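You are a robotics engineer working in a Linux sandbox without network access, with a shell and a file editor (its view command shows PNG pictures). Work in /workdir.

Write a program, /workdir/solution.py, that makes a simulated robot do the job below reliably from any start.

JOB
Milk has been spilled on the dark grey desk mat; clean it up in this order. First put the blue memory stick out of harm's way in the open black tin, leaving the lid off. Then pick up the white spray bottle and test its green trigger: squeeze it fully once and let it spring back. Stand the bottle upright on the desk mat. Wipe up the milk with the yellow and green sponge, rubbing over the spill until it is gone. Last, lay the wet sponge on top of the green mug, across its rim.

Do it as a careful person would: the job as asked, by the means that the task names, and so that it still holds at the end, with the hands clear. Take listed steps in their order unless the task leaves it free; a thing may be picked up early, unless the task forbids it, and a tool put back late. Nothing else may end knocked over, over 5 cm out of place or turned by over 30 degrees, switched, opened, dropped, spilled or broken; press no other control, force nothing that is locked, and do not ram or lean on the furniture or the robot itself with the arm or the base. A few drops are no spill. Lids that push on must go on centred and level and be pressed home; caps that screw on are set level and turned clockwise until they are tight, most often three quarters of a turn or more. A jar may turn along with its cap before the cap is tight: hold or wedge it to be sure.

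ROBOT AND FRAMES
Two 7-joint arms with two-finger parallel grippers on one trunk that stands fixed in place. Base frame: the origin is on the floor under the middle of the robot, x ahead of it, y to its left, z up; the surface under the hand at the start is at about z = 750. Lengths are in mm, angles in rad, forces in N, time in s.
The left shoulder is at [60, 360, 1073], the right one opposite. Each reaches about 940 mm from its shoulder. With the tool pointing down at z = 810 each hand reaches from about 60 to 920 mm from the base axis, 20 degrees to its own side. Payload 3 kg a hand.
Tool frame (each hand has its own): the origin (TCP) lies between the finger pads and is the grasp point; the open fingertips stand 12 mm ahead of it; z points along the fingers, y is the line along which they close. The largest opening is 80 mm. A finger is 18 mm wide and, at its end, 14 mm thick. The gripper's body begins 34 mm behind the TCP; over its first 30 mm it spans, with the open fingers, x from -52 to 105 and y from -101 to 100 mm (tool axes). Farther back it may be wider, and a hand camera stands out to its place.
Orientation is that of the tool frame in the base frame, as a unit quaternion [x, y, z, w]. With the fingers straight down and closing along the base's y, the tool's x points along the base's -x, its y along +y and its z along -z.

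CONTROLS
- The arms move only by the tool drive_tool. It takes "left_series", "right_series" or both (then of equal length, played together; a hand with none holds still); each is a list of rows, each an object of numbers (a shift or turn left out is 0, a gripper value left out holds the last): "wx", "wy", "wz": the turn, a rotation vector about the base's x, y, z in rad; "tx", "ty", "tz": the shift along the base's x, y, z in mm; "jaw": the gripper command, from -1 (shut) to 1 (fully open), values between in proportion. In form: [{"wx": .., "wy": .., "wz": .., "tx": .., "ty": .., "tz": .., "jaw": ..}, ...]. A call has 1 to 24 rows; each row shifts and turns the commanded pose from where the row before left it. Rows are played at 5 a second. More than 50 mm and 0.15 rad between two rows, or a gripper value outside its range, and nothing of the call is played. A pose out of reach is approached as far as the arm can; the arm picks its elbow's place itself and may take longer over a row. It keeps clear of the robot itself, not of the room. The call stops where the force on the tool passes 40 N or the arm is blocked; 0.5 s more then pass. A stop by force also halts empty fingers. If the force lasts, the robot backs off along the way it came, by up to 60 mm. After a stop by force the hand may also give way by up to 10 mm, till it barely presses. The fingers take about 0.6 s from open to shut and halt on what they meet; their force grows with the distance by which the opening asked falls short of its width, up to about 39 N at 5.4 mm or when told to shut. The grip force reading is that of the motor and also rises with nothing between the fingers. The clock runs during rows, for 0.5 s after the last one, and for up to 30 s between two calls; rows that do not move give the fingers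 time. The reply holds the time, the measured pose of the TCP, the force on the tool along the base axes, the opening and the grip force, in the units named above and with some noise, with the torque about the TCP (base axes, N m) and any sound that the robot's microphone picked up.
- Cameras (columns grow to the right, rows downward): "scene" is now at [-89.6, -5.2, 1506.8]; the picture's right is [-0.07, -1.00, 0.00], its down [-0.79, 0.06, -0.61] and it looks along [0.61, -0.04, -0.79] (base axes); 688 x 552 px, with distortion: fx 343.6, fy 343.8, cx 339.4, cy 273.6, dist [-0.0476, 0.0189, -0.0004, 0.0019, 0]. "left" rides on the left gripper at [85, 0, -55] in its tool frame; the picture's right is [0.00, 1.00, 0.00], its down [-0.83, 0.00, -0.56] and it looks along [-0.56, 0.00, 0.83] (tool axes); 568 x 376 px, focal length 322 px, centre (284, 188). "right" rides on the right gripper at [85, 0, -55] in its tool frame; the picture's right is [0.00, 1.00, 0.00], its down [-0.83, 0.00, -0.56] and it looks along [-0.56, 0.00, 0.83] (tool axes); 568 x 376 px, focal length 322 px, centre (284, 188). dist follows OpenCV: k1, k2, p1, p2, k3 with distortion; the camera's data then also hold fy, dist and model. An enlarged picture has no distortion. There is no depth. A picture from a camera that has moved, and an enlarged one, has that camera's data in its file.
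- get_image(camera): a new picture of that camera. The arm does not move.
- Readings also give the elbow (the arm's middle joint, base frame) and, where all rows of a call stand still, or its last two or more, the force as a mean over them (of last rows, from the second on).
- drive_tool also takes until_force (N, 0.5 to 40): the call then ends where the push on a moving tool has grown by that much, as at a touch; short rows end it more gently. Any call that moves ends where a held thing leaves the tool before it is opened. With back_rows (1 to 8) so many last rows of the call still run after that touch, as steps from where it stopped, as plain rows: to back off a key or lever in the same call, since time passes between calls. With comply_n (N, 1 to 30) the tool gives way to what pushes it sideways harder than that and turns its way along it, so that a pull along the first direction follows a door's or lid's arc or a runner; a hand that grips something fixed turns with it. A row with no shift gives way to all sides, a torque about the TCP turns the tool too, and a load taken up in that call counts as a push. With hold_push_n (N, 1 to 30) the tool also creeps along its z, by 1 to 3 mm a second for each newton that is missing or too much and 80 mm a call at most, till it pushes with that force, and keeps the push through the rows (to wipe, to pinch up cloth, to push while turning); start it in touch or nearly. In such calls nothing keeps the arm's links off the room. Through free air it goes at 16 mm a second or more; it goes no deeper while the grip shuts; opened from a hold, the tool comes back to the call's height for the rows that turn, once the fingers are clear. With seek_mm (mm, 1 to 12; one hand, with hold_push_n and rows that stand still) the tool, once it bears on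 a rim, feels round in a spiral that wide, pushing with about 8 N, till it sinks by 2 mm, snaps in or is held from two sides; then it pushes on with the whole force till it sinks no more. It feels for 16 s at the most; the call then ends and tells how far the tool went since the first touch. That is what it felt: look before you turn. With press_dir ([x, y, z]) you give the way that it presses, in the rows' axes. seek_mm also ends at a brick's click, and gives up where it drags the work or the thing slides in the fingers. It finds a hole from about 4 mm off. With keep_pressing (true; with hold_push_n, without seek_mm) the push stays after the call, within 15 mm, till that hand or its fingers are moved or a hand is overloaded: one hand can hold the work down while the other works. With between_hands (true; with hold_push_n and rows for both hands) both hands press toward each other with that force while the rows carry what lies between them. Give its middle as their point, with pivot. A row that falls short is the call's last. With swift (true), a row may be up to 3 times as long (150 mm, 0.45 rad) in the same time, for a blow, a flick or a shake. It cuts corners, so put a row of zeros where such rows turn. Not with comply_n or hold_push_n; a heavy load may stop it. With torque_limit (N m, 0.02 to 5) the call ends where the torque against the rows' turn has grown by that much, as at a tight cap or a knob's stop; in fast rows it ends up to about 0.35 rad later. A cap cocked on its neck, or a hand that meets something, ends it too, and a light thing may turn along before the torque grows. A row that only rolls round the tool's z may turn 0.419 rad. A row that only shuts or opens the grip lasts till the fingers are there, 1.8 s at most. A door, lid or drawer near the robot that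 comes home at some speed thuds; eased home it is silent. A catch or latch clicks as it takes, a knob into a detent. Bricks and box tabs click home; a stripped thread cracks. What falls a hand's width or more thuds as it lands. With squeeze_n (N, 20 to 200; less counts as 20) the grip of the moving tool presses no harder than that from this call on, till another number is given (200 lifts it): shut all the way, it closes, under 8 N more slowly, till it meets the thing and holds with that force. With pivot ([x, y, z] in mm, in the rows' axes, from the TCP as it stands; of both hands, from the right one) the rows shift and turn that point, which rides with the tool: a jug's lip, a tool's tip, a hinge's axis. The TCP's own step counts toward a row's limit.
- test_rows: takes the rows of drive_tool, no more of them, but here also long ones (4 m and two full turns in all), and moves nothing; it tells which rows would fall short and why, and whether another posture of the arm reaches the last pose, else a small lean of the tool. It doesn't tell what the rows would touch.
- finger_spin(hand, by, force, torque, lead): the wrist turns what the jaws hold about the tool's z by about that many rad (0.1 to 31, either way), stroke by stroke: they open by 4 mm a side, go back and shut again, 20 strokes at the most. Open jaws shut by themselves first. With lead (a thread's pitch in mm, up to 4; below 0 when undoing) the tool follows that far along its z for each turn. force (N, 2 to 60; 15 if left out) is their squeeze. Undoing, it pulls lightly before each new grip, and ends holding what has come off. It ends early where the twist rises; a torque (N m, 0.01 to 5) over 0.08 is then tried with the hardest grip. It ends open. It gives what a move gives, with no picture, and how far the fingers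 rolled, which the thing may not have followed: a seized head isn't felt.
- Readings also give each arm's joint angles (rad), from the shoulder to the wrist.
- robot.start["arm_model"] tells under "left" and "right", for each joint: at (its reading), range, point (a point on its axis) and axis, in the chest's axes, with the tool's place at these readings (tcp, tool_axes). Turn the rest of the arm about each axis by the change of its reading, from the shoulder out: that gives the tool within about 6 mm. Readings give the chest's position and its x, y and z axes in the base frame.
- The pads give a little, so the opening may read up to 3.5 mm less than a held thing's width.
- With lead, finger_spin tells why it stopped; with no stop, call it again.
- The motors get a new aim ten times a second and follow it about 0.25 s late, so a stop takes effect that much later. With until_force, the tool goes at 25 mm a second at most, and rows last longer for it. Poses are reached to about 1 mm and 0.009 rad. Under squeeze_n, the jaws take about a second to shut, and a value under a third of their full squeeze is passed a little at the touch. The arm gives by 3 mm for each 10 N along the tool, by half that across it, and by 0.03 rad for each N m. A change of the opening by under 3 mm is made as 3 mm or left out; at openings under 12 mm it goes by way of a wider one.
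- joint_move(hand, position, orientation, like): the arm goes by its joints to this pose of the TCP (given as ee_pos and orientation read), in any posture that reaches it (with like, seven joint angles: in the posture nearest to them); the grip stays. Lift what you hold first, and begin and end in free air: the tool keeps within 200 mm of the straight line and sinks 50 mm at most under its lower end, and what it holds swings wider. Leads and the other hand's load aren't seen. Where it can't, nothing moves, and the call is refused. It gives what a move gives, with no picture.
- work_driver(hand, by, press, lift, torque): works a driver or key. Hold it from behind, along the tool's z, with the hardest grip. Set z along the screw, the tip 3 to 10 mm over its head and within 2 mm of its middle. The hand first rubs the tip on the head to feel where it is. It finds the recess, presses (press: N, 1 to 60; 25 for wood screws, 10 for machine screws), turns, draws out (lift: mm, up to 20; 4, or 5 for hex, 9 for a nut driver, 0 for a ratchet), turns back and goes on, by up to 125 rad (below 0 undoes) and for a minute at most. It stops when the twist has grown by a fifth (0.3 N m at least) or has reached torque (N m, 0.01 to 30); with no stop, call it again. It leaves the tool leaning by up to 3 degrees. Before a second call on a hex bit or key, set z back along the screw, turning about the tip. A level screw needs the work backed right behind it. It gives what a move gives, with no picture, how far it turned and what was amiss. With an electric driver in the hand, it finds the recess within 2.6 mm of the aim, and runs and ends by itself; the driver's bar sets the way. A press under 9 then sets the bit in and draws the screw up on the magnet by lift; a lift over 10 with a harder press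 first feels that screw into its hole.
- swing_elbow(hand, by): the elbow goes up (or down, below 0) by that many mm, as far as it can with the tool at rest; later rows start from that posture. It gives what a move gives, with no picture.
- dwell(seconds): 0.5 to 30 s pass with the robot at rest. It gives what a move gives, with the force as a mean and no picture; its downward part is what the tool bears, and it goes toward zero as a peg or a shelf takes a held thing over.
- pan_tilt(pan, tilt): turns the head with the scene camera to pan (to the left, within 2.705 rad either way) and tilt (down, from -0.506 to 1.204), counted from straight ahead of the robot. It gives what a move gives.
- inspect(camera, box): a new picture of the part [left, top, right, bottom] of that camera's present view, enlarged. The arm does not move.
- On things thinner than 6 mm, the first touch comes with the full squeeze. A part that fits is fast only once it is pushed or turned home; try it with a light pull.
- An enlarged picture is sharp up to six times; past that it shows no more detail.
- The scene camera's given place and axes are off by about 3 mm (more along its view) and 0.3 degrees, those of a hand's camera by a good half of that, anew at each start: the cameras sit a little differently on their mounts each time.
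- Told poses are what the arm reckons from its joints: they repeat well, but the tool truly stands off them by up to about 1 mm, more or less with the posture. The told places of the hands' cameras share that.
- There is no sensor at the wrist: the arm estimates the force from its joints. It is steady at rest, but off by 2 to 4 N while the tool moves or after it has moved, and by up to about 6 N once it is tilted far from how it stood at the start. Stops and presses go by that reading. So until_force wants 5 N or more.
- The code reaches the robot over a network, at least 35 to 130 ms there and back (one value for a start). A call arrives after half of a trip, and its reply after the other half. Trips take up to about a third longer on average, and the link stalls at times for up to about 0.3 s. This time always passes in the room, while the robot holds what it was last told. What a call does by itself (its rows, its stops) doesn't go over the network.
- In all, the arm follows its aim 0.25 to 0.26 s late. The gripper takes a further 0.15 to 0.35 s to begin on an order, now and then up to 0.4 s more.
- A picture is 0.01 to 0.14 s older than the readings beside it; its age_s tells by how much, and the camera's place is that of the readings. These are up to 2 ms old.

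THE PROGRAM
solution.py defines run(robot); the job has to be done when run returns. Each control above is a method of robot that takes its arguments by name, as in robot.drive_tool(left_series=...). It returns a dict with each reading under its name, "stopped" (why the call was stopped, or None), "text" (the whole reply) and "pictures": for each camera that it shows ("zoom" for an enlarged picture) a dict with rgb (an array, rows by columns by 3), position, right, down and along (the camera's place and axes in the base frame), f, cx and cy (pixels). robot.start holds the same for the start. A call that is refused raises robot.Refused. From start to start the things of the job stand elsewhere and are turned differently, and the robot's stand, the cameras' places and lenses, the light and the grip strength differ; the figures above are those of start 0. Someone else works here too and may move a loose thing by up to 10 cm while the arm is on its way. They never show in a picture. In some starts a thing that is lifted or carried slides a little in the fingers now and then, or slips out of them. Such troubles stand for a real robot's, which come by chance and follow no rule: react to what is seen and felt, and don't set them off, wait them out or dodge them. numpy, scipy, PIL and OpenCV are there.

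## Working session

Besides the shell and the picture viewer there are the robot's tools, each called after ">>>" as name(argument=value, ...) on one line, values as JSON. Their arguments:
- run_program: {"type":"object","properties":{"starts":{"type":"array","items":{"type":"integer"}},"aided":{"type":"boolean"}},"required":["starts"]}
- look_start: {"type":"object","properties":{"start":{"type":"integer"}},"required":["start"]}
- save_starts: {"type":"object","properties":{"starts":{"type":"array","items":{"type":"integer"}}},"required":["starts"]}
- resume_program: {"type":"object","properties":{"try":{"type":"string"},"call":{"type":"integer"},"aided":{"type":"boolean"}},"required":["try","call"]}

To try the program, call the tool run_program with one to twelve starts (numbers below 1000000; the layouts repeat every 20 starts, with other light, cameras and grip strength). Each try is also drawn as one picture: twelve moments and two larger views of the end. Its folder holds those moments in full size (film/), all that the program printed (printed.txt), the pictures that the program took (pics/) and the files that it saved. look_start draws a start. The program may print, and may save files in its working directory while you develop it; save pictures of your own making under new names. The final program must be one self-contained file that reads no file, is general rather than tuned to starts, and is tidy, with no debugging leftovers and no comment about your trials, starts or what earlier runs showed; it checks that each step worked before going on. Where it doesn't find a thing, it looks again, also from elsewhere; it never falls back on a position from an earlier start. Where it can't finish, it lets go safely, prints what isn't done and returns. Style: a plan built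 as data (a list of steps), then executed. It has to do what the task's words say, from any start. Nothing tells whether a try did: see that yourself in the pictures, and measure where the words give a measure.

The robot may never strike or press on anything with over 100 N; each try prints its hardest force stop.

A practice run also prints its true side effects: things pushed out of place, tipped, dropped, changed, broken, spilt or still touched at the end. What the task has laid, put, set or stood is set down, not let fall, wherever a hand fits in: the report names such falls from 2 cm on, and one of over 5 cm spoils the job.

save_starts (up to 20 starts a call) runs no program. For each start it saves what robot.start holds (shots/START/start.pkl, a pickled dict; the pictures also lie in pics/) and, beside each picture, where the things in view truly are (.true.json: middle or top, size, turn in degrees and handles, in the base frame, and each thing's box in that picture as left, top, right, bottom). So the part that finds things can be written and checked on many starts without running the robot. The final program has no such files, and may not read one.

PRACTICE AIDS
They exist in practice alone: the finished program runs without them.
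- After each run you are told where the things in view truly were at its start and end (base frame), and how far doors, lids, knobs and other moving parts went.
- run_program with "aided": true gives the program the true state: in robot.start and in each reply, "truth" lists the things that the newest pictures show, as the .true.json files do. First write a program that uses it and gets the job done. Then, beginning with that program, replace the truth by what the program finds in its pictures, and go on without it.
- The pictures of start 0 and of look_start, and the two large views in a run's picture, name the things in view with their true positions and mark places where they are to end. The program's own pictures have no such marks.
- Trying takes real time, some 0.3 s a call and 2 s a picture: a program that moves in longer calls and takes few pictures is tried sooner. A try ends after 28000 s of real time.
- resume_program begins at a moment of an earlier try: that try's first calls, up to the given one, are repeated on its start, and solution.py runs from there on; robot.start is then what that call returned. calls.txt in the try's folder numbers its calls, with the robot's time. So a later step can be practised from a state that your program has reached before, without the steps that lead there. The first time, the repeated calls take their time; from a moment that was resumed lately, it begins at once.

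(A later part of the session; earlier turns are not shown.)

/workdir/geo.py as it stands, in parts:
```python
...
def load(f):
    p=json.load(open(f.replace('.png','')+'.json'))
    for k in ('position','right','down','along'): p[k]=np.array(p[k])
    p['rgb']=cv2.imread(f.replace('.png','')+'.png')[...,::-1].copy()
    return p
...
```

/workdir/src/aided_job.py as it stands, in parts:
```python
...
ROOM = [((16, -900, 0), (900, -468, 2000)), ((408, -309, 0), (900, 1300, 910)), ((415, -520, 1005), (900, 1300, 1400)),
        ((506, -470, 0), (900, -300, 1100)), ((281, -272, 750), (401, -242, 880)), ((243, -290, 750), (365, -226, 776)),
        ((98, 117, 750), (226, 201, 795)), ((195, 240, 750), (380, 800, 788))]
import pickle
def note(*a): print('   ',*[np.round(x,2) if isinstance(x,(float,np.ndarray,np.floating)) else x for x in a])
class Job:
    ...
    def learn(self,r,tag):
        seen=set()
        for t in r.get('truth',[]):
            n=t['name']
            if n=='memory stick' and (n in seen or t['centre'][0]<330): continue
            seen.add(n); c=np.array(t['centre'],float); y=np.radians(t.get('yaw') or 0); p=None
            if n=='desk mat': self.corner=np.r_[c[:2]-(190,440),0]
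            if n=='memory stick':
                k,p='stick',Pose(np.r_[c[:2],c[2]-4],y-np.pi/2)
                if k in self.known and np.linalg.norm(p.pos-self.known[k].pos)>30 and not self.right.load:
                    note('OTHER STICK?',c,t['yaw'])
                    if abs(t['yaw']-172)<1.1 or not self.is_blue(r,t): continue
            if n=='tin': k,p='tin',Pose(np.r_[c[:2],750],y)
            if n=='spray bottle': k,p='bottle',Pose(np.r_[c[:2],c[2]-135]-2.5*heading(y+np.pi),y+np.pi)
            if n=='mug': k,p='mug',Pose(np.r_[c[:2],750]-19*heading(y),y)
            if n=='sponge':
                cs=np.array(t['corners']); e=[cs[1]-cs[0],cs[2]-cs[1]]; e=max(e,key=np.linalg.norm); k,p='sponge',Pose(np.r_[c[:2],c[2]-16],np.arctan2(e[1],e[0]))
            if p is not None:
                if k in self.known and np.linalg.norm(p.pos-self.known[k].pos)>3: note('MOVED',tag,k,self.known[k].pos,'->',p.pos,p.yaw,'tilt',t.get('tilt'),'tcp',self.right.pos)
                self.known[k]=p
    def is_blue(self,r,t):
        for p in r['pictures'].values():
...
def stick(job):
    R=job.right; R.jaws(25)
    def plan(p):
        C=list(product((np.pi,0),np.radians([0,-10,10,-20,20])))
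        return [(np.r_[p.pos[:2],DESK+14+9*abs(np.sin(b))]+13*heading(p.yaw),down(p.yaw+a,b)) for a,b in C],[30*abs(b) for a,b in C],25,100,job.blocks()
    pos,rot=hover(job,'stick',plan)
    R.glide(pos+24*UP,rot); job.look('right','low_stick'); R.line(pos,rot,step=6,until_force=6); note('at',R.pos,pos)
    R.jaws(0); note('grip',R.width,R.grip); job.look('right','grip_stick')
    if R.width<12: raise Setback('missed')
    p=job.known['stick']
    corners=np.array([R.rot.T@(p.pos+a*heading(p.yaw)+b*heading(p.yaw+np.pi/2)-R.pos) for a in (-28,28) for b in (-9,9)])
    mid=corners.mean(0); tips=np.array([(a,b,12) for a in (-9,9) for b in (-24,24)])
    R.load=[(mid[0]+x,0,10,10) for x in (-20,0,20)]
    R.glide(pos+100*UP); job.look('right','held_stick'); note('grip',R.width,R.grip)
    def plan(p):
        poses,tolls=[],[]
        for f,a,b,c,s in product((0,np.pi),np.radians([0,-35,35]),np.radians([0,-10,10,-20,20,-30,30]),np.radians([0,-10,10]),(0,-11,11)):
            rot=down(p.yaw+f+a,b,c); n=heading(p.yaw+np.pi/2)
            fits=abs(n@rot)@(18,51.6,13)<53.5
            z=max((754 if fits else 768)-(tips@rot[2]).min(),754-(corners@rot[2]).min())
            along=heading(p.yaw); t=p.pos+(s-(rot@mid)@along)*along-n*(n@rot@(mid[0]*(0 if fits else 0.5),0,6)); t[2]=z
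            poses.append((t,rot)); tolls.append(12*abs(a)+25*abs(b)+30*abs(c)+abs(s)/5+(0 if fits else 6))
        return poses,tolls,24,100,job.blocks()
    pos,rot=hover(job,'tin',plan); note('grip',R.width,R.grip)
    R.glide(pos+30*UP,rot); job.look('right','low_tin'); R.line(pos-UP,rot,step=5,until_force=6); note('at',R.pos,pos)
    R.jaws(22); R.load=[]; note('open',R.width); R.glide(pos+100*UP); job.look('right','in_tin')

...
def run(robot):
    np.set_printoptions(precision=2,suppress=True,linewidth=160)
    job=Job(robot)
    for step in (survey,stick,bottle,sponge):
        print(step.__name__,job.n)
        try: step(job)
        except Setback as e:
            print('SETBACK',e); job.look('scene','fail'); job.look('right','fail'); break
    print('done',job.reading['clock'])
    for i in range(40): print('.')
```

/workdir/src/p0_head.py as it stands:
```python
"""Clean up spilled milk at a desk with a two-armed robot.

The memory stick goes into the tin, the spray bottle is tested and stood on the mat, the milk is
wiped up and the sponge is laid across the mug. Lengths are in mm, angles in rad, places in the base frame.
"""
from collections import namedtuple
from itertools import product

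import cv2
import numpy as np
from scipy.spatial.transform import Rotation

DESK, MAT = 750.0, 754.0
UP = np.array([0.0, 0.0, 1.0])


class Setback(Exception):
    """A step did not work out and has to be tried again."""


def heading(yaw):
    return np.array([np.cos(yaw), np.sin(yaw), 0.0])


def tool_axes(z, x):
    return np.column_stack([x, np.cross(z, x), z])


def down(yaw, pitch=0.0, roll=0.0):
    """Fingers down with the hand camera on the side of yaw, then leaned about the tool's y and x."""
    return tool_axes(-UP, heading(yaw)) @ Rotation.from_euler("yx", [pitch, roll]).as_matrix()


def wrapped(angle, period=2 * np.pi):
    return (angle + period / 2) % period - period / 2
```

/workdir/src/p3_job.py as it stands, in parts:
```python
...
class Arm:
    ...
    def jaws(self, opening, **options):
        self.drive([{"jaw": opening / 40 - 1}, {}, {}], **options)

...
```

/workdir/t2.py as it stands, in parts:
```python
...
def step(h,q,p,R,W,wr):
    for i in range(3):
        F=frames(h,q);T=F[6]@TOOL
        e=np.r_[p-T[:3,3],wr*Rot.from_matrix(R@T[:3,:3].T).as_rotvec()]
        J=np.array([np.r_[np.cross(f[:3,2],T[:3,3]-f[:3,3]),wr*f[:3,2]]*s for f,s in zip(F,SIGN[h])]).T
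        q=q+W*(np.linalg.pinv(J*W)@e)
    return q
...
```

>>> run_program(starts=[1,2,3,4,5,6], aided=true)

```text
start 1: the program crashed; ended at 34 s after 31 calls; force stops 0; side effects: desk sponge was laid on the spill, not wiped over it; picture: runs/013_start1/film.png
truly, at the start (base frame, mm): memory stick middle [698.0, -717.0, 754.0], turned 165.0 degrees; tin middle [551.0, -604.0, 758.0], turned -30.0 degrees; spray bottle middle [470.0, -476.0, 885.0], turned 106.0 degrees; spray bottle trigger middle [480.0, -512.0, 975.0], turned to -0.0 degrees (shut 0.0, open 20.0); desk mat middle [604.0, 64.0, 752.0], turned -90.0 degrees; sponge middle [650.0, -330.0, 770.0]; mug middle [599.0, -459.0, 797.0], turned -177.0 degrees; battery pack middle [135.0, -935.0, 785.0], turned 166.0 degrees; battery pack middle [290.0, -920.0, 785.0], turned 173.0 degrees; battery pack middle [235.0, -975.0, 785.0], turned -156.0 degrees; memory stick middle [60.0, -944.0, 754.0], turned -20.0 degrees; solid state drive middle [-70.0, -894.0, 808.0], turned 180.0 degrees; right arrow key middle [644.0, -26.0, 777.0], slid to -0.0 (shut 0.0, open 4.0); down arrow key middle [642.0, -7.0, 777.0], slid to -0.0 (shut 0.0, open 4.0); left arrow key middle [640.0, 12.0, 777.0], slid to -0.0 (shut 0.0, open 4.0); number pad zero key middle [647.0, -59.0, 777.0], slid to -0.0 (shut 0.0, open 4.0)
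truly, at the end (base frame, mm): memory stick middle [557.0, -608.0, 758.0], turned 60.0 degrees; tin middle [551.0, -604.0, 758.0], turned -30.0 degrees; spray bottle middle [470.0, -476.0, 885.0], turned 106.0 degrees; spray bottle trigger middle [480.0, -512.0, 975.0], turned to -0.0 degrees (shut 0.0, open 20.0); desk mat middle [604.0, 64.0, 752.0], turned -90.0 degrees; sponge middle [650.0, -330.0, 770.0]; mug middle [599.0, -459.0, 797.0], turned -177.0 degrees; memory stick middle [651.0, -703.0, 754.0], turned 172.0 degrees; usb hub middle [717.0, -635.0, 762.0], turned -167.0 degrees; network dongle middle [640.0, -761.0, 758.0], turned -38.0 degrees; drive plug middle [754.0, -626.0, 781.0], turned -167.0 degrees; tin lid middle [460.0, -780.0, 751.0], turned -90.0 degrees; pocket tuner middle [714.0, -777.0, 758.0], turned -118.0 degrees; card reader dongle middle [805.0, -725.0, 754.0], turned -65.0 degrees; hub cord middle [813.0, -722.0, 754.0]; drive cord middle [862.0, -577.0, 846.0]
truly, parts that move: spray bottle trigger turns from 0 (shut) to 20 (open) degrees: -0 at the start, -0 to -0 on the way, -0 at the end; right arrow key slides from 0 (shut) to 4 (open) mm: -0 at the start, -0 to -0 on the way, -0 at the end; down arrow key slides from 0 (shut) to 4 (open) mm: -0 at the start, -0 to -0 on the way, -0 at the end; left arrow key slides from 0 (shut) to 4 (open) mm: -0 at the start, -0 to -0 on the way, -0 at the end; number pad zero key slides from 0 (shut) to 4 (open) mm: -0 at the start, -0 to -0 on the way, -0 at the end; control key slides from 0 (shut) to 4 (open) mm: -0 at the start, -0 to -0 on the way, -0 at the end; system key slides from 0 (shut) to 4 (open) mm: -0 at the start, -0 to -0 on the way, -0 at the end; alt key slides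 from 0 (shut) to 4 (open) mm: -0 at the start, -0 to -0 on the way, -0 at the end
survey 0
    choose 0 140.41 [-0.64 -0.5  -0.    2.39 -0.    1.25 -0.64]
    travel 1
stick 9
    choose 1 12.92 [-0.52  0.82 -0.01  1.36  0.21  1.02 -1.95]
    travel 1
    at [ 701.5 -704.   764.9] [ 701.36 -704.44  765.56]
    grip 17.0 37.5
    MOVED held_stick stick [ 698. -717.  750.] -> [ 697. -718.  851.] 1.31 tilt 90 tcp [ 701.2 -704.8  864.8]
    grip 17.0 38.4
    choose 225 33.3 [-0.47  0.5  -0.    1.85  0.02  1.14  0.04]
    travel 3
    MOVED hover_tin stick [ 697. -718.  851.] -> [ 553. -605.  868.] -0.52 tilt 60 tcp [ 566.9 -613.3  874.1]
    grip 17.0 38.4
    MOVED low_tin stick [ 553. -605.  868.] -> [ 554. -606.  798.] -0.52 tilt 60 tcp [ 568.1 -614.   804.4]
    at [ 567.9 -613.6  772.8] [ 567.64 -613.61  774.15]
    open 21.9
    OTHER STICK? [ 557. -608.  758.] 60.0
Traceback (most recent call last):
  File "solution.py", line 452, in run
    try: step(job)
         ~~~~^^^^^
  File "solution.py", line 378, in stick
    R.jaws(22); R.load=[]; note('open',R.width); R.glide(pos+100*UP); job.look('right','in_tin')
                                                                      ~~~~~~~~^^^^^^^^^^^^^^^^^^
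  File "solution.py", line 317, in look
    self.learn(r,tag); p=dict(list(r['pictures'].values())[0]); rgb=p.pop('rgb')
    ~~~~~~~~~~^^^^^^^
  File "solution.py", line 296, in learn
    if abs(t['yaw']-172)<1.1 or not self.is_blue(r,t): continue
                                    ~~~~~~~~~~~~^^^^^
  File "solution.py", line 307, in is_blue
    l,tp,rr,b=t['box']; im=p['rgb'][max(tp,0):b+1,max(l,0):rr+1].astype(float)
              ~^^^^^^^
KeyError: 'box'

start 2: the program crashed; ended at 33 s after 31 calls; force stops 0; side effects: desk sponge was laid on the spill, not wiped over it; picture: runs/013_start2/film.png
truly, at the start (base frame, mm): memory stick middle [648.0, -667.0, 754.0], turned 165.0 degrees; tin middle [489.0, -516.0, 758.0], turned 32.0 degrees; spray bottle middle [384.0, -406.0, 885.0], turned 97.0 degrees; spray bottle trigger middle [389.0, -443.0, 975.0], turned to -0.0 degrees (shut 0.0, open 20.0); desk mat middle [554.0, 114.0, 752.0], turned -90.0 degrees; sponge middle [600.0, -280.0, 770.0]; mug middle [645.0, -415.0, 797.0], turned -82.0 degrees; number pad full stop key middle [600.0, -38.0, 777.0], slid to -0.0 (shut 0.0, open 4.0); number pad zero key middle [597.0, -9.0, 777.0], slid to -0.0 (shut 0.0, open 4.0); right arrow key middle [594.0, 24.0, 777.0], slid to -0.0 (shut 0.0, open 4.0); number pad enter key middle [611.0, -56.0, 777.0], slid to -0.0 (shut 0.0, open 4.0); left mouse button middle [561.0, -157.0, 781.0], slid to -0.0 (shut 0.0, open 1.0); number pad three key middle [619.0, -36.0, 777.0], slid to -0.0 (shut 0.0, open 4.0); number pad two key middle [617.0, -17.0, 777.0], slid to -0.0 (shut 0.0, open 4.0); down arrow key middle [592.0, 43.0, 777.0], slid to -0.0 (shut 0.0, open 4.0); number pad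 one key middle [615.0, 2.0, 777.0], slid to -0.0 (shut 0.0, open 4.0)
truly, at the end (base frame, mm): memory stick middle [501.0, -509.0, 758.0], turned 123.0 degrees; tin middle [489.0, -516.0, 758.0], turned 32.0 degrees; spray bottle middle [384.0, -406.0, 885.0], turned 97.0 degrees; spray bottle trigger middle [389.0, -443.0, 975.0], turned to -0.0 degrees (shut 0.0, open 20.0); desk mat middle [554.0, 114.0, 752.0], turned -90.0 degrees; sponge middle [600.0, -280.0, 770.0]; mug middle [645.0, -415.0, 797.0], turned -82.0 degrees; tablet plug middle [657.0, -587.0, 781.0], turned -167.0 degrees; usb hub middle [667.0, -585.0, 762.0], turned -167.0 degrees; memory stick middle [601.0, -653.0, 754.0], turned 172.0 degrees; drive plug middle [704.0, -576.0, 781.0], turned -167.0 degrees; network dongle middle [590.0, -711.0, 758.0], turned -38.0 degrees; tuner power key middle [683.0, -692.0, 768.0], slid to -0.0 (shut 0.0, open 2.0); tin lid middle [410.0, -730.0, 751.0], turned -90.0 degrees; pocket tuner middle [664.0, -727.0, 758.0], turned -118.0 degrees; drive cord middle [812.0, -527.0, 846.0]
truly, parts that move: spray bottle trigger turns from 0 (shut) to 20 (open) degrees: -0 at the start, -0 to -0 on the way, -0 at the end; number pad full stop key slides from 0 (shut) to 4 (open) mm: -0 at the start, -0 to -0 on the way, -0 at the end; number pad zero key slides from 0 (shut) to 4 (open) mm: -0 at the start, -0 to -0 on the way, -0 at the end; right arrow key slides from 0 (shut) to 4 (open) mm: -0 at the start, -0 to -0 on the way, -0 at the end; number pad enter key slides from 0 (shut) to 4 (open) mm: -0 at the start, -0 to -0 on the way, -0 at the end; left mouse button slides from 0 (shut) to 1 (open) mm: -0 at the start, -0 to -0 on the way,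 -0 at the end; number pad three key slides from 0 (shut) to 4 (open) mm: -0 at the start, -0 to -0 on the way, -0 at the end; number pad two key slides from 0 (shut) to 4 (open) mm: -0 at the start, -0 to -0 on the way, -0 at the end
survey 0
    choose 0 91.0 [-0.64 -0.5  -0.    2.39 -0.    1.25 -0.64]
    travel 1
stick 9
    choose 1 12.92 [-0.48  0.61 -0.02  1.73  0.24  0.85 -1.97]
    travel 1
    at [ 651.1 -654.5  765.6] [ 651.36 -654.44  765.56]
    grip 17.2 29.1
    MOVED held_stick stick [ 648. -667.  750.] -> [ 648. -667.  850.] 1.33 tilt 90 tcp [ 651.4 -654.7  865. ]
    grip 17.2 28.9
    choose 209 37.19 [ 1.16  1.1  -1.44  2.31  1.1   1.17 -1.55]
    travel 3
    MOVED hover_tin stick [ 648. -667.  850.] -> [ 499. -510.  864.] 0.58 tilt 70 tcp [ 512.6 -501.5  874.1]
    grip 17.2 29.2
    MOVED low_tin stick [ 499. -509.  864.] -> [ 500. -509.  794.] 0.58 tilt 70 tcp [ 513.9 -499.9  804. ]
    at [ 513.  -502.1  773.5] [ 513.08 -500.95  773.99]
    open 22.0
    OTHER STICK? [ 501. -509.  758.] 123.0
Traceback (most recent call last):
  File "solution.py", line 452, in run
    try: step(job)
         ~~~~^^^^^
  File "solution.py", line 378, in stick
    R.jaws(22); R.load=[]; note('open',R.width); R.glide(pos+100*UP); job.look('right','in_tin')
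                                                                      ~~~~~~~~^^^^^^^^^^^^^^^^^^
  File "solution.py", line 317, in look
    self.learn(r,tag); p=dict(list(r['pictures'].values())[0]); rgb=p.pop('rgb')
    ~~~~~~~~~~^^^^^^^
  File "solution.py", line 296, in learn
    if abs(t['yaw']-172)<1.1 or not self.is_blue(r,t): continue
                                    ~~~~~~~~~~~~^^^^^
  File "solution.py", line 307, in is_blue
    l,tp,rr,b=t['box']; im=p['rgb'][max(tp,0):b+1,max(l,0):rr+1].astype(float)
              ~^^^^^^^
KeyError: 'box'

start 3: the program crashed; ended at 37 s after 33 calls; force stops 0; side effects: desk sponge was laid on the spill, not wiped over it; picture: runs/013_start3/film.png
truly, at the start (base frame, mm): memory stick middle [748.0, -667.0, 754.0], turned 165.0 degrees; tin middle [591.0, -737.0, 758.0], turned 120.0 degrees; spray bottle middle [543.0, -479.0, 885.0], turned -30.0 degrees; spray bottle trigger middle [511.0, -460.0, 975.0], turned to -0.0 degrees (shut 0.0, open 20.0); desk mat middle [654.0, 114.0, 752.0], turned -90.0 degrees; sponge middle [700.0, -280.0, 770.0]; mug middle [729.0, -391.0, 797.0], turned -172.0 degrees; computer mouse middle [626.0, -167.0, 774.0], turned -88.0 degrees; left mouse button middle [661.0, -157.0, 781.0], slid to -0.0 (shut 0.0, open 1.0); mouse wheel middle [662.0, -171.0, 782.0], turned to -0.0 degrees (shut 0.0, open 360.0); tin lid middle [510.0, -730.0, 751.0], turned -90.0 degrees; right mouse button middle [662.0, -185.0, 779.0], slid to -0.0 (shut 0.0, open 1.0); number pad full stop key middle [700.0, -38.0, 777.0], slid to -0.0 (shut 0.0, open 4.0); number pad zero key middle [697.0, -9.0, 777.0], slid to -0.0 (shut 0.0, open 4.0); right arrow key middle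 [694.0, 24.0, 777.0], slid to -0.0 (shut 0.0, open 4.0); down arrow key middle [692.0, 43.0, 777.0], slid to -0.0 (shut 0.0, open 4.0)
truly, at the end (base frame, mm): memory stick middle [587.0, -728.0, 758.0], turned -144.0 degrees; tin middle [591.0, -737.0, 758.0], turned 120.0 degrees; spray bottle middle [543.0, -479.0, 885.0], turned -30.0 degrees; spray bottle trigger middle [511.0, -460.0, 975.0], turned to -0.0 degrees (shut 0.0, open 20.0); desk mat middle [654.0, 114.0, 752.0], turned -90.0 degrees; sponge middle [700.0, -280.0, 770.0]; mug middle [729.0, -391.0, 797.0], turned -172.0 degrees; tin lid middle [510.0, -730.0, 751.0], turned -90.0 degrees; network dongle middle [690.0, -711.0, 758.0], turned -38.0 degrees; memory stick middle [701.0, -653.0, 754.0], turned 172.0 degrees; pocket tuner middle [764.0, -728.0, 758.0], turned -118.0 degrees; tuner power key middle [783.0, -692.0, 768.0], slid to -0.0 (shut 0.0, open 2.0); tablet plug middle [757.0, -587.0, 781.0], turned -167.0 degrees; usb hub middle [767.0, -585.0, 762.0], turned -167.0 degrees; drive plug middle [804.0, -576.0, 781.0], turned -167.0 degrees; card reader dongle middle [855.0, -675.0, 754.0], turned -65.0 degrees
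truly, parts that move: spray bottle trigger turns from 0 (shut) to 20 (open) degrees: -0 at the start, -0 to -0 on the way, -0 at the end; left mouse button slides from 0 (shut) to 1 (open) mm: -0 at the start, -0 to -0 on the way, -0 at the end; mouse wheel turns from 0 (shut) to 360 (open) degrees: -0 at the start, -0 to -0 on the way, -0 at the end; right mouse button slides from 0 (shut) to 1 (open) mm: -0 at the start, -0 to -0 on the way, -0 at the end; number pad full stop key slides from 0 (shut) to 4 (open) mm: -0 at the start, -0 to -0 on the way, -0 at the end; number pad zero key slides from 0 (shut) to 4 (open) mm: -0 at the start, -0 to -0 on the way, -0 at the end; right arrow key slides from 0 (shut) to 4 (open) mm: -0 at the start, -0 to -0 on the way, -0 at the end; down arrow key slides from 0 (shut) to 4 (open) mm: -0 at the start, -0 to -0 on the way, -0 at the end
survey 0
    choose 0 126.75 [-0.64 -0.5  -0.    2.39 -0.    1.25 -0.64]
    travel 1
stick 9
    choose 1 12.92 [-0.43  0.9  -0.01  1.22  0.2   1.06 -1.85]
    travel 3
    at [ 751.1 -654.9  766.7] [ 751.36 -654.44  765.56]
    grip 16.6 42.1
    MOVED held_stick stick [ 748. -667.  750.] -> [ 748. -667.  850.] 1.31 tilt 90 tcp [ 751.3 -654.7  865.4]
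    grip 16.6 42.3
    choose 245 22.47 [-0.57  0.43 -0.09  2.14 -1.07  0.18 -1.71]
    travel 3
    MOVED hover_tin stick [ 748. -667.  850.] -> [ 585. -725.  871.] -4.19 tilt 50 tcp [ 576.1 -709.6  876.1]
    grip 16.6 42.5
    MOVED low_tin stick [ 585. -725.  871.] -> [ 585. -727.  801.] -4.19 tilt 50 tcp [ 576.  -711.4  805.8]
    at [ 575.4 -710.8  775.1] [ 575.68 -710.46  775.86]
    open 21.8
    OTHER STICK? [ 587. -728.  758.] -144.0
Traceback (most recent call last):
  File "solution.py", line 452, in run
    try: step(job)
         ~~~~^^^^^
  File "solution.py", line 378, in stick
    R.jaws(22); R.load=[]; note('open',R.width); R.glide(pos+100*UP); job.look('right','in_tin')
                                                                      ~~~~~~~~^^^^^^^^^^^^^^^^^^
  File "solution.py", line 317, in look
    self.learn(r,tag); p=dict(list(r['pictures'].values())[0]); rgb=p.pop('rgb')
    ~~~~~~~~~~^^^^^^^
  File "solution.py", line 296, in learn
    if abs(t['yaw']-172)<1.1 or not self.is_blue(r,t): continue
                                    ~~~~~~~~~~~~^^^^^
  File "solution.py", line 307, in is_blue
    l,tp,rr,b=t['box']; im=p['rgb'][max(tp,0):b+1,max(l,0):rr+1].astype(float)
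              ~^^^^^^^
KeyError: 'box'

start 4: the program crashed; ended at 33 s after 31 calls; force stops 0; side effects: desk sponge was laid on the spill, not wiped over it; picture: runs/013_start4/film.png
truly, at the start (base frame, mm): memory stick middle [698.0, -667.0, 754.0], turned 165.0 degrees; tin middle [493.0, -601.0, 758.0], turned -2.0 degrees; spray bottle middle [471.0, -468.0, 885.0], turned -96.0 degrees; spray bottle trigger middle [475.0, -431.0, 975.0], turned to -0.0 degrees (shut 0.0, open 20.0); desk mat middle [604.0, 114.0, 752.0], turned -90.0 degrees; sponge middle [650.0, -280.0, 770.0]; mug middle [682.0, -466.0, 797.0], turned -170.0 degrees; tin lid middle [460.0, -730.0, 751.0], turned -90.0 degrees; computer mouse middle [576.0, -167.0, 774.0], turned -88.0 degrees; left mouse button middle [611.0, -157.0, 781.0], slid to -0.0 (shut 0.0, open 1.0); mouse wheel middle [612.0, -171.0, 782.0], turned to -0.0 degrees (shut 0.0, open 360.0); right mouse button middle [612.0, -185.0, 779.0], slid to -0.0 (shut 0.0, open 1.0); number pad full stop key middle [650.0, -38.0, 777.0], slid to -0.0 (shut 0.0, open 4.0); number pad zero key middle [647.0, -9.0, 777.0], slid to -0.0 (shut 0.0, open 4.0); right arrow key middle [644.0, 24.0, 777.0], slid to -0.0 (shut 0.0, open 4.0); number pad enter key middle [661.0, -56.0, 777.0], slid to -0.0 (shut 0.0, open 4.0)
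truly, at the end (base frame, mm): memory stick middle [505.0, -602.0, 758.0], turned 87.0 degrees; tin middle [493.0, -601.0, 758.0], turned -2.0 degrees; spray bottle middle [471.0, -468.0, 885.0], turned -96.0 degrees; spray bottle trigger middle [475.0, -431.0, 975.0], turned to -0.0 degrees (shut 0.0, open 20.0); desk mat middle [604.0, 114.0, 752.0], turned -90.0 degrees; sponge middle [650.0, -280.0, 770.0]; mug middle [682.0, -466.0, 797.0], turned -170.0 degrees; memory stick middle [651.0, -653.0, 754.0], turned 172.0 degrees; tin lid middle [460.0, -730.0, 751.0], turned -90.0 degrees; network dongle middle [640.0, -711.0, 758.0], turned -38.0 degrees; usb hub middle [717.0, -585.0, 762.0], turned -167.0 degrees; drive plug middle [754.0, -576.0, 781.0], turned -167.0 degrees; pocket tuner middle [714.0, -728.0, 758.0], turned -118.0 degrees; card reader dongle middle [805.0, -675.0, 754.0], turned -65.0 degrees; hub cord middle [813.0, -672.0, 754.0]; drive cord middle [862.0, -527.0, 846.0]
truly, parts that move: spray bottle trigger turns from 0 (shut) to 20 (open) degrees: -0 at the start, -0 to -0 on the way, -0 at the end; left mouse button slides from 0 (shut) to 1 (open) mm: -0 at the start, -0 to -0 on the way, -0 at the end; mouse wheel turns from 0 (shut) to 360 (open) degrees: -0 at the start, -0 to -0 on the way, -0 at the end; right mouse button slides from 0 (shut) to 1 (open) mm: -0 at the start, -0 to -0 on the way, -0 at the end; number pad full stop key slides from 0 (shut) to 4 (open) mm: -0 at the start, -0 to -0 on the way, -0 at the end; number pad zero key slides from 0 (shut) to 4 (open) mm: -0 at the start, -0 to -0 on the way, -0 at the end; right arrow key slides from 0 (shut) to 4 (open) mm: -0 at the start, -0 to -0 on the way,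 -0 at the end; number pad enter key slides from 0 (shut) to 4 (open) mm: -0 at the start, -0 to -0 on the way, -0 at the end
survey 0
    choose 0 100.85 [-0.64 -0.5  -0.    2.39 -0.    1.25 -0.64]
    travel 1
stick 9
    choose 1 12.92 [-0.45  0.74 -0.01  1.51  0.22  0.94 -1.91]
    travel 1
    at [ 701.5 -655.   765.1] [ 701.36 -654.44  765.56]
    grip 17.2 23.3
    MOVED held_stick stick [ 698. -667.  750.] -> [ 697. -668.  850.] 1.29 tilt 90 tcp [ 700.7 -654.7  865.9]
    grip 17.2 22.5
    choose 245 36.5 [ 0.22  0.59 -0.69  1.91  0.15  1.25 -0.53]
    travel 3
    MOVED hover_tin stick [ 697. -668.  850.] -> [ 506. -601.  871.] -0.05 tilt 50 tcp [ 523.9 -602.3  875. ]
    grip 17.2 23.1
    MOVED low_tin stick [ 506. -601.  871.] -> [ 506. -601.  802.] -0.05 tilt 50 tcp [ 524.  -601.6  805.1]
    at [ 524.4 -602.1  774.2] [ 524.13 -602.09  775.17]
    open 22.4
    OTHER STICK? [ 505. -602.  758.] 87.0
Traceback (most recent call last):
  File "solution.py", line 452, in run
    try: step(job)
         ~~~~^^^^^
  File "solution.py", line 378, in stick
    R.jaws(22); R.load=[]; note('open',R.width); R.glide(pos+100*UP); job.look('right','in_tin')
                                                                      ~~~~~~~~^^^^^^^^^^^^^^^^^^
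  File "solution.py", line 317, in look
    self.learn(r,tag); p=dict(list(r['pictures'].values())[0]); rgb=p.pop('rgb')
    ~~~~~~~~~~^^^^^^^
  File "solution.py", line 296, in learn
    if abs(t['yaw']-172)<1.1 or not self.is_blue(r,t): continue
                                    ~~~~~~~~~~~~^^^^^
  File "solution.py", line 307, in is_blue
    l,tp,rr,b=t['box']; im=p['rgb'][max(tp,0):b+1,max(l,0):rr+1].astype(float)
              ~^^^^^^^
KeyError: 'box'

start 5: the program crashed; ended at 34 s after 31 calls; force stops 0; side effects: desk sponge was laid on the spill, not wiped over it; picture: runs/013_start5/film.png
truly, at the start (base frame, mm): memory stick middle [698.0, -667.0, 754.0], turned 165.0 degrees; tin middle [519.0, -532.0, 758.0], turned 71.0 degrees; spray bottle middle [537.0, -400.0, 885.0], turned 0.0 degrees; spray bottle trigger middle [501.0, -400.0, 975.0], turned to -0.0 degrees (shut 0.0, open 20.0); desk mat middle [604.0, 114.0, 752.0], turned -90.0 degrees; sponge middle [650.0, -280.0, 770.0]; mug middle [705.0, -424.0, 797.0], turned -162.0 degrees; battery pack middle [135.0, -885.0, 785.0], turned 166.0 degrees; battery pack middle [290.0, -870.0, 785.0], turned 173.0 degrees; battery pack middle [235.0, -925.0, 785.0], turned -156.0 degrees; computer mouse middle [576.0, -167.0, 774.0], turned -88.0 degrees; left mouse button middle [611.0, -157.0, 781.0], slid to -0.0 (shut 0.0, open 1.0); mouse wheel middle [612.0, -171.0, 782.0], turned to -0.0 degrees (shut 0.0, open 360.0); number pad zero key middle [647.0, -9.0, 777.0], slid to -0.0 (shut 0.0, open 4.0); number pad full stop key middle [650.0, -38.0, 777.0], slid to -0.0 (shut 0.0, open 4.0); right arrow key middle [644.0, 24.0, 777.0], slid to -0.0 (shut 0.0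, open 4.0)
truly, at the end (base frame, mm): memory stick middle [518.0, -532.0, 758.0], turned 161.0 degrees; tin middle [518.0, -532.0, 758.0], turned 71.0 degrees; spray bottle middle [537.0, -400.0, 885.0], turned 0.0 degrees; spray bottle trigger middle [501.0, -400.0, 975.0], turned to -0.0 degrees (shut 0.0, open 20.0); desk mat middle [604.0, 114.0, 752.0], turned -90.0 degrees; sponge middle [650.0, -280.0, 770.0]; mug middle [705.0, -424.0, 797.0], turned -162.0 degrees; tablet plug middle [707.0, -587.0, 781.0], turned -167.0 degrees; memory stick middle [651.0, -653.0, 754.0], turned 172.0 degrees; usb hub middle [717.0, -585.0, 762.0], turned -167.0 degrees; tin lid middle [460.0, -730.0, 751.0], turned -90.0 degrees; drive plug middle [754.0, -576.0, 781.0], turned -167.0 degrees; network dongle middle [640.0, -711.0, 758.0], turned -38.0 degrees; tuner power key middle [734.0, -690.0, 768.0], slid to -0.0 (shut 0.0, open 2.0); pocket tuner middle [715.0, -725.0, 758.0], turned -118.0 degrees; drive cord middle [862.0, -527.0, 846.0]
truly, parts that move: spray bottle trigger turns from 0 (shut) to 20 (open) degrees: -0 at the start, -0 to -0 on the way, -0 at the end; left mouse button slides from 0 (shut) to 1 (open) mm: -0 at the start, -0 to -0 on the way, -0 at the end; mouse wheel turns from 0 (shut) to 360 (open) degrees: -0 at the start, -0 to -0 on the way, -0 at the end; number pad zero key slides from 0 (shut) to 4 (open) mm: -0 at the start, -0 to -0 on the way, -0 at the end; number pad full stop key slides from 0 (shut) to 4 (open) mm: -0 at the start, -0 to -0 on the way, -0 at the end; right arrow key slides from 0 (shut) to 4 (open) mm: -0 at the start, -0 to -0 on the way, -0 at the end; alt key slides from 0 (shut) to 4 (open) mm: -0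 at the start, -0 to -0 on the way, -0 at the end; system key slides from 0 (shut) to 4 (open) mm: -0 at the start, -0 to -0 on the way, -0 at the end
survey 0
    choose 0 100.85 [-0.64 -0.5  -0.    2.39 -0.    1.25 -0.64]
    travel 1
stick 9
    choose 1 12.92 [-0.45  0.74 -0.01  1.51  0.22  0.94 -1.91]
    travel 1
    at [ 701.  -654.3  765.8] [ 701.36 -654.44  765.56]
    grip 16.9 29.5
    MOVED held_stick stick [ 697. -667.  750.] -> [ 697. -667.  850.] 1.31 tilt 90 tcp [ 700.6 -654.5  864.9]
    grip 16.9 29.4
    choose 189 36.12 [-1.6   0.58  1.23  2.37 -0.85  0.75 -0.98]
    travel 3
    MOVED hover_tin stick [ 697. -667.  850.] -> [ 519. -531.  859.] 1.26 tilt 81 tcp [ 523.9 -517.2  872.3]
    grip 16.9 29.0
    MOVED low_tin stick [ 519. -531.  859.] -> [ 520. -532.  789.] 1.26 tilt 80 tcp [ 524.6 -517.1  801.8]
    at [ 523.6 -516.9  771.7] [ 524.11 -517.16  772.12]
    open 22.0
    OTHER STICK? [ 518. -532.  758.] 161.0
Traceback (most recent call last):
  File "solution.py", line 452, in run
    try: step(job)
         ~~~~^^^^^
  File "solution.py", line 378, in stick
    R.jaws(22); R.load=[]; note('open',R.width); R.glide(pos+100*UP); job.look('right','in_tin')
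                                                                      ~~~~~~~~^^^^^^^^^^^^^^^^^^
  File "solution.py", line 317, in look
    self.learn(r,tag); p=dict(list(r['pictures'].values())[0]); rgb=p.pop('rgb')
    ~~~~~~~~~~^^^^^^^
  File "solution.py", line 296, in learn
    if abs(t['yaw']-172)<1.1 or not self.is_blue(r,t): continue
                                    ~~~~~~~~~~~~^^^^^
  File "solution.py", line 307, in is_blue
    l,tp,rr,b=t['box']; im=p['rgb'][max(tp,0):b+1,max(l,0):rr+1].astype(float)
              ~^^^^^^^
KeyError: 'box'

start 6: the program crashed; ended at 34 s after 31 calls; force stops 0; side effects: desk sponge was laid on the spill, not wiped over it; picture: runs/013_start6/film.png
truly, at the start (base frame, mm): memory stick middle [598.0, -667.0, 754.0], turned 165.0 degrees; tin middle [416.0, -572.0, 758.0], turned -61.0 degrees; spray bottle middle [376.0, -438.0, 885.0], turned 5.0 degrees; spray bottle trigger middle [340.0, -442.0, 975.0], turned to -0.0 degrees (shut 0.0, open 20.0); desk mat middle [504.0, 114.0, 752.0], turned -90.0 degrees; sponge middle [550.0, -280.0, 770.0]; mug middle [594.0, -407.0, 797.0], turned 164.0 degrees; number pad full stop key middle [550.0, -38.0, 777.0], slid to -0.0 (shut 0.0, open 4.0); number pad zero key middle [547.0, -9.0, 777.0], slid to -0.0 (shut 0.0, open 4.0); number pad enter key middle [561.0, -56.0, 777.0], slid to -0.0 (shut 0.0, open 4.0); right arrow key middle [544.0, 24.0, 777.0], slid to -0.0 (shut 0.0, open 4.0); number pad two key middle [567.0, -17.0, 777.0], slid to -0.0 (shut 0.0, open 4.0); number pad three key middle [569.0, -36.0, 777.0], slid to -0.0 (shut 0.0, open 4.0); number pad one key middle [565.0, 2.0, 777.0], slid to -0.0 (shut 0.0, open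 4.0); down arrow key middle [542.0, 43.0, 777.0], slid to -0.0 (shut 0.0, open 4.0); number pad five key middle [586.0, -15.0, 777.0], slid to -0.0 (shut 0.0, open 4.0)
truly, at the end (base frame, mm): memory stick middle [416.0, -573.0, 758.0], turned 28.0 degrees; tin middle [415.0, -573.0, 758.0], turned -61.0 degrees; spray bottle middle [376.0, -438.0, 885.0], turned 5.0 degrees; spray bottle trigger middle [340.0, -442.0, 975.0], turned to -0.0 degrees (shut 0.0, open 20.0); desk mat middle [504.0, 114.0, 752.0], turned -90.0 degrees; sponge middle [550.0, -280.0, 770.0]; mug middle [594.0, -407.0, 797.0], turned 164.0 degrees; memory stick middle [551.0, -653.0, 754.0], turned 172.0 degrees; tin lid middle [360.0, -730.0, 751.0], turned -90.0 degrees; tablet plug middle [607.0, -587.0, 781.0], turned -167.0 degrees; network dongle middle [540.0, -711.0, 758.0], turned -38.0 degrees; usb hub middle [617.0, -585.0, 762.0], turned -167.0 degrees; drive plug middle [654.0, -577.0, 781.0], turned -167.0 degrees; tuner power key middle [633.0, -692.0, 768.0], slid to -0.0 (shut 0.0, open 2.0); pocket tuner middle [614.0, -727.0, 758.0], turned -118.0 degrees; card reader dongle middle [705.0, -675.0, 754.0], turned -65.0 degrees
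truly, parts that move: spray bottle trigger turns from 0 (shut) to 20 (open) degrees: -0 at the start, -0 to -0 on the way, -0 at the end; number pad full stop key slides from 0 (shut) to 4 (open) mm: -0 at the start, -0 to -0 on the way, -0 at the end; number pad zero key slides from 0 (shut) to 4 (open) mm: -0 at the start, -0 to -0 on the way, -0 at the end; number pad enter key slides from 0 (shut) to 4 (open) mm: -0 at the start, -0 to -0 on the way, -0 at the end; right arrow key slides from 0 (shut) to 4 (open) mm: -0 at the start, -0 to -0 on the way, -0 at the end; number pad two key slides from 0 (shut) to 4 (open) mm: -0 at the start, -0 to -0 on the way, -0 at the end; number pad three key slides from 0 (shut) to 4 (open) mm: -0 at the start, -0 to -0 on the way, -0 at the end; number pad one key slides from 0 (shut) to 4 (open) mm: -0 at the start, -0 to -0 on the way, -0 at the end
survey 0
    choose 0 91.0 [-0.64 -0.5  -0.    2.39 -0.    1.25 -0.64]
    travel 1
stick 9
    choose 1 12.92 [-0.51  0.5  -0.03  1.92  0.26  0.78 -2.03]
    travel 1
    at [ 601.8 -654.   766. ] [ 601.36 -654.44  765.56]
    grip 17.0 34.9
    MOVED held_stick stick [ 598. -667.  750.] -> [ 597. -668.  850.] 1.31 tilt 90 tcp [ 600.5 -654.2  865. ]
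    grip 17.0 35.0
    choose 207 35.16 [ 0.78  0.39 -1.31  2.49  0.65  0.83  0.  ]
    travel 3
    MOVED hover_tin stick [ 597. -668.  850.] -> [ 417. -574.  864.] -1.06 tilt 70 tcp [ 425.1 -587.9  874.1]
    grip 17.0 35.2
    MOVED low_tin stick [ 417. -574.  864.] -> [ 417. -574.  794.] -1.06 tilt 70 tcp [ 424.8 -587.9  803.8]
    at [ 424.6 -587.7  772.5] [ 424.82 -587.91  773.91]
    open 22.8
    OTHER STICK? [ 416. -573.  758.] 28.0
Traceback (most recent call last):
  File "solution.py", line 452, in run
    try: step(job)
         ~~~~^^^^^
  File "solution.py", line 378, in stick
    R.jaws(22); R.load=[]; note('open',R.width); R.glide(pos+100*UP); job.look('right','in_tin')
                                                                      ~~~~~~~~^^^^^^^^^^^^^^^^^^
  File "solution.py", line 317, in look
    self.learn(r,tag); p=dict(list(r['pictures'].values())[0]); rgb=p.pop('rgb')
    ~~~~~~~~~~^^^^^^^
  File "solution.py", line 296, in learn
    if abs(t['yaw']-172)<1.1 or not self.is_blue(r,t): continue
                                    ~~~~~~~~~~~~^^^^^
  File "solution.py", line 307, in is_blue
    l,tp,rr,b=t['box']; im=p['rgb'][max(tp,0):b+1,max(l,0):rr+1].astype(float)
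              ~^^^^^^^
KeyError: 'box'
```

```bash
cd /workdir && python -c "
import pickle,numpy as np
for st in (2,4,5):
  S=pickle.load(open(f'runs/013_start{st}/shots.pkl','rb'))
  for s in S:
    for t in s['truth']:
        if t['name']=='pocket tuner': print(st,s['tag'],t['centre'],t['yaw'])
S=pickle.load(open('runs/013_start2/shots.pkl','rb'))
seen=set()
a=np.radians(165); ex=np.array([np.cos(a),np.sin(a)]); ey=np.array([-np.sin(a),np.cos(a)])
for s in S:
    for t in s['truth']:
        k=(t['name'],)
        if k in seen or 'key' in t['name'] or 'size' not in t: continue
        seen.add(k); b=np.radians(t['yaw']); u=np.array([np.cos(b),np.sin(b)]); v=np.array([-u[1],u[0]])
        cs=[np.array(t['centre'][:2])+i*u*t['size'][0]/2+j*v*t['size'][1]/2-(648,-667) for i in (-1,1) for j in (-1,1)]
        print(t['name'],t['centre'],t['size'],t['yaw'],[(round(c@ex),round(c@ey)) for c in cs] if t['name'] in('pocket tuner','usb hub','tablet plug') else '')
"

```

```text
2 hover_stick [665.0, -725.0, 758.0] -118.0
2 hover_stick [665.0, -725.0, 758.0] -118.0
2 low_stick [665.0, -725.0, 758.0] -118.0
2 grip_stick [664.0, -727.0, 758.0] -118.0
2 held_stick [664.0, -727.0, 758.0] -118.0
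2 hover_tin [664.0, -727.0, 758.0] -118.0
2 hover_tin [664.0, -727.0, 758.0] -118.0
2 low_tin [664.0, -727.0, 758.0] -118.0
4 hover_stick [715.0, -725.0, 758.0] -118.0
4 hover_stick [715.0, -725.0, 758.0] -118.0
4 low_stick [715.0, -725.0, 758.0] -118.0
4 grip_stick [714.0, -728.0, 758.0] -118.0
4 held_stick [714.0, -728.0, 758.0] -118.0
4 hover_tin [714.0, -728.0, 758.0] -118.0
4 hover_tin [714.0, -728.0, 758.0] -118.0
4 low_tin [714.0, -728.0, 758.0] -118.0
5 hover_stick [715.0, -725.0, 758.0] -118.0
5 hover_stick [715.0, -725.0, 758.0] -118.0
5 low_stick [715.0, -725.0, 758.0] -118.0
5 grip_stick [715.0, -725.0, 758.0] -118.0
5 held_stick [715.0, -725.0, 758.0] -118.0
5 hover_tin [715.0, -725.0, 758.0] -118.0
5 hover_tin [715.0, -725.0, 758.0] -118.0
5 low_tin [715.0, -725.0, 758.0] -118.0
memory stick [648.0, -667.0, 754.0] [18.0, 8.0, 56.0] 165.0 
tin [489.0, -516.0, 758.0] [94.0, 59.0, 17.0] 32.0 
spray bottle [384.0, -406.0, 885.0] [111.0, 58.0, 270.0] 97.0 
desk mat [554.0, 114.0, 752.0] [880.0, 380.0, 4.0] -90.0 
mug [645.0, -415.0, 797.0] [116.0, 78.0, 95.0] -82.0 
tablet plug [657.0, -587.0, 781.0] [16.0, 8.0, 35.0] -167.0 [(7, -87), (3, -80), (21, -79), (17, -72)]
drive plug [704.0, -576.0, 781.0] [16.0, 8.0, 35.0] -167.0 
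usb hub [667.0, -585.0, 762.0] [114.0, 44.0, 24.0] -167.0 [(-37, -130), (-58, -91), (64, -77), (43, -38)]
pocket tuner [665.0, -725.0, 758.0] [110.0, 36.0, 17.0] -118.0 [(-26, -6), (-61, 2), (-2, 101), (-37, 109)]
network dongle [590.0, -711.0, 758.0] [62.0, 22.0, 16.0] -38.0 
card reader dongle [755.0, -675.0, 754.0] [48.0, 18.0, 9.0] -65.0 
tin lid [410.0, -730.0, 751.0] [96.0, 61.0, 3.0] -90.0 
```

```bash
cd /workdir/src && python - <<'EOF'
s=open('aided_job.py').read()
a=s.index("                if k in self.known and np.linalg.norm(p.pos-self.known[k].pos)>30"); b=s.index("            if n=='tin'")
s=s[:a]+s[b:]
s=s.replace("if n=='memory stick' and (n in seen or t['centre'][0]<330): continue","if n=='memory stick' and (n in seen or t['centre'][1]<-860 or (t['yaw']==172 and t['centre'][0]%50==1)): continue")
s=s.replace("def note(*a): print('   ',*[np.round(x,2) if isinstance(x,(float,np.ndarray,np.floating)) else x for x in a])",
"def note(*a): print('   ',*[np.round(x,2) if isinstance(x,(float,np.ndarray,np.floating)) else x for x in a],file=open('log.txt','a'))")
s=s.replace("print(step.__name__,job.n)","note(step.__name__,job.n)").replace("\n    for i in range(40): print('.')","")
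s=s.replace("+13*heading(p.yaw),down","+15*heading(p.yaw)+1.5*heading(p.yaw+np.pi/2),down").replace("R.jaws(25)","R.jaws(24.5)")
s=s.replace("((281, -272, 750), (401, -242, 880))","((283, -268, 750), (401, -242, 880))")
s=s.replace("[30*abs(b) for a,b in C]","[60*abs(b) for a,b in C]").replace("12*abs(a)+25*abs(b)+30*abs(c)","16*abs(a)+40*abs(b)+50*abs(c)")
s=s.replace("self.known[k]=p\n","self.known[k]=p\n",1)
s=s.replace("if k in self.known and np.linalg.norm(p.pos-self.known[k].pos)>3: note(","if k in self.known and np.linalg.norm(p.pos-self.known[k].pos)>3: note(")
open('aided_job.py','w').write(s)
EOF
cat p0_head.py p1_arm.py p3_job.py aided_job.py > ../solution.py
cat > ../lg.sh <<'EOF'
#!/bin/bash
# usage: lg.sh runprefix pattern
for d in /workdir/runs/$1_start*; do echo "== $(basename $d)"; grep -E "$2" $d/log.txt | cut -c1-${3:-200}; done
EOF
chmod +x ../lg.sh
```

```text
(no output)
```

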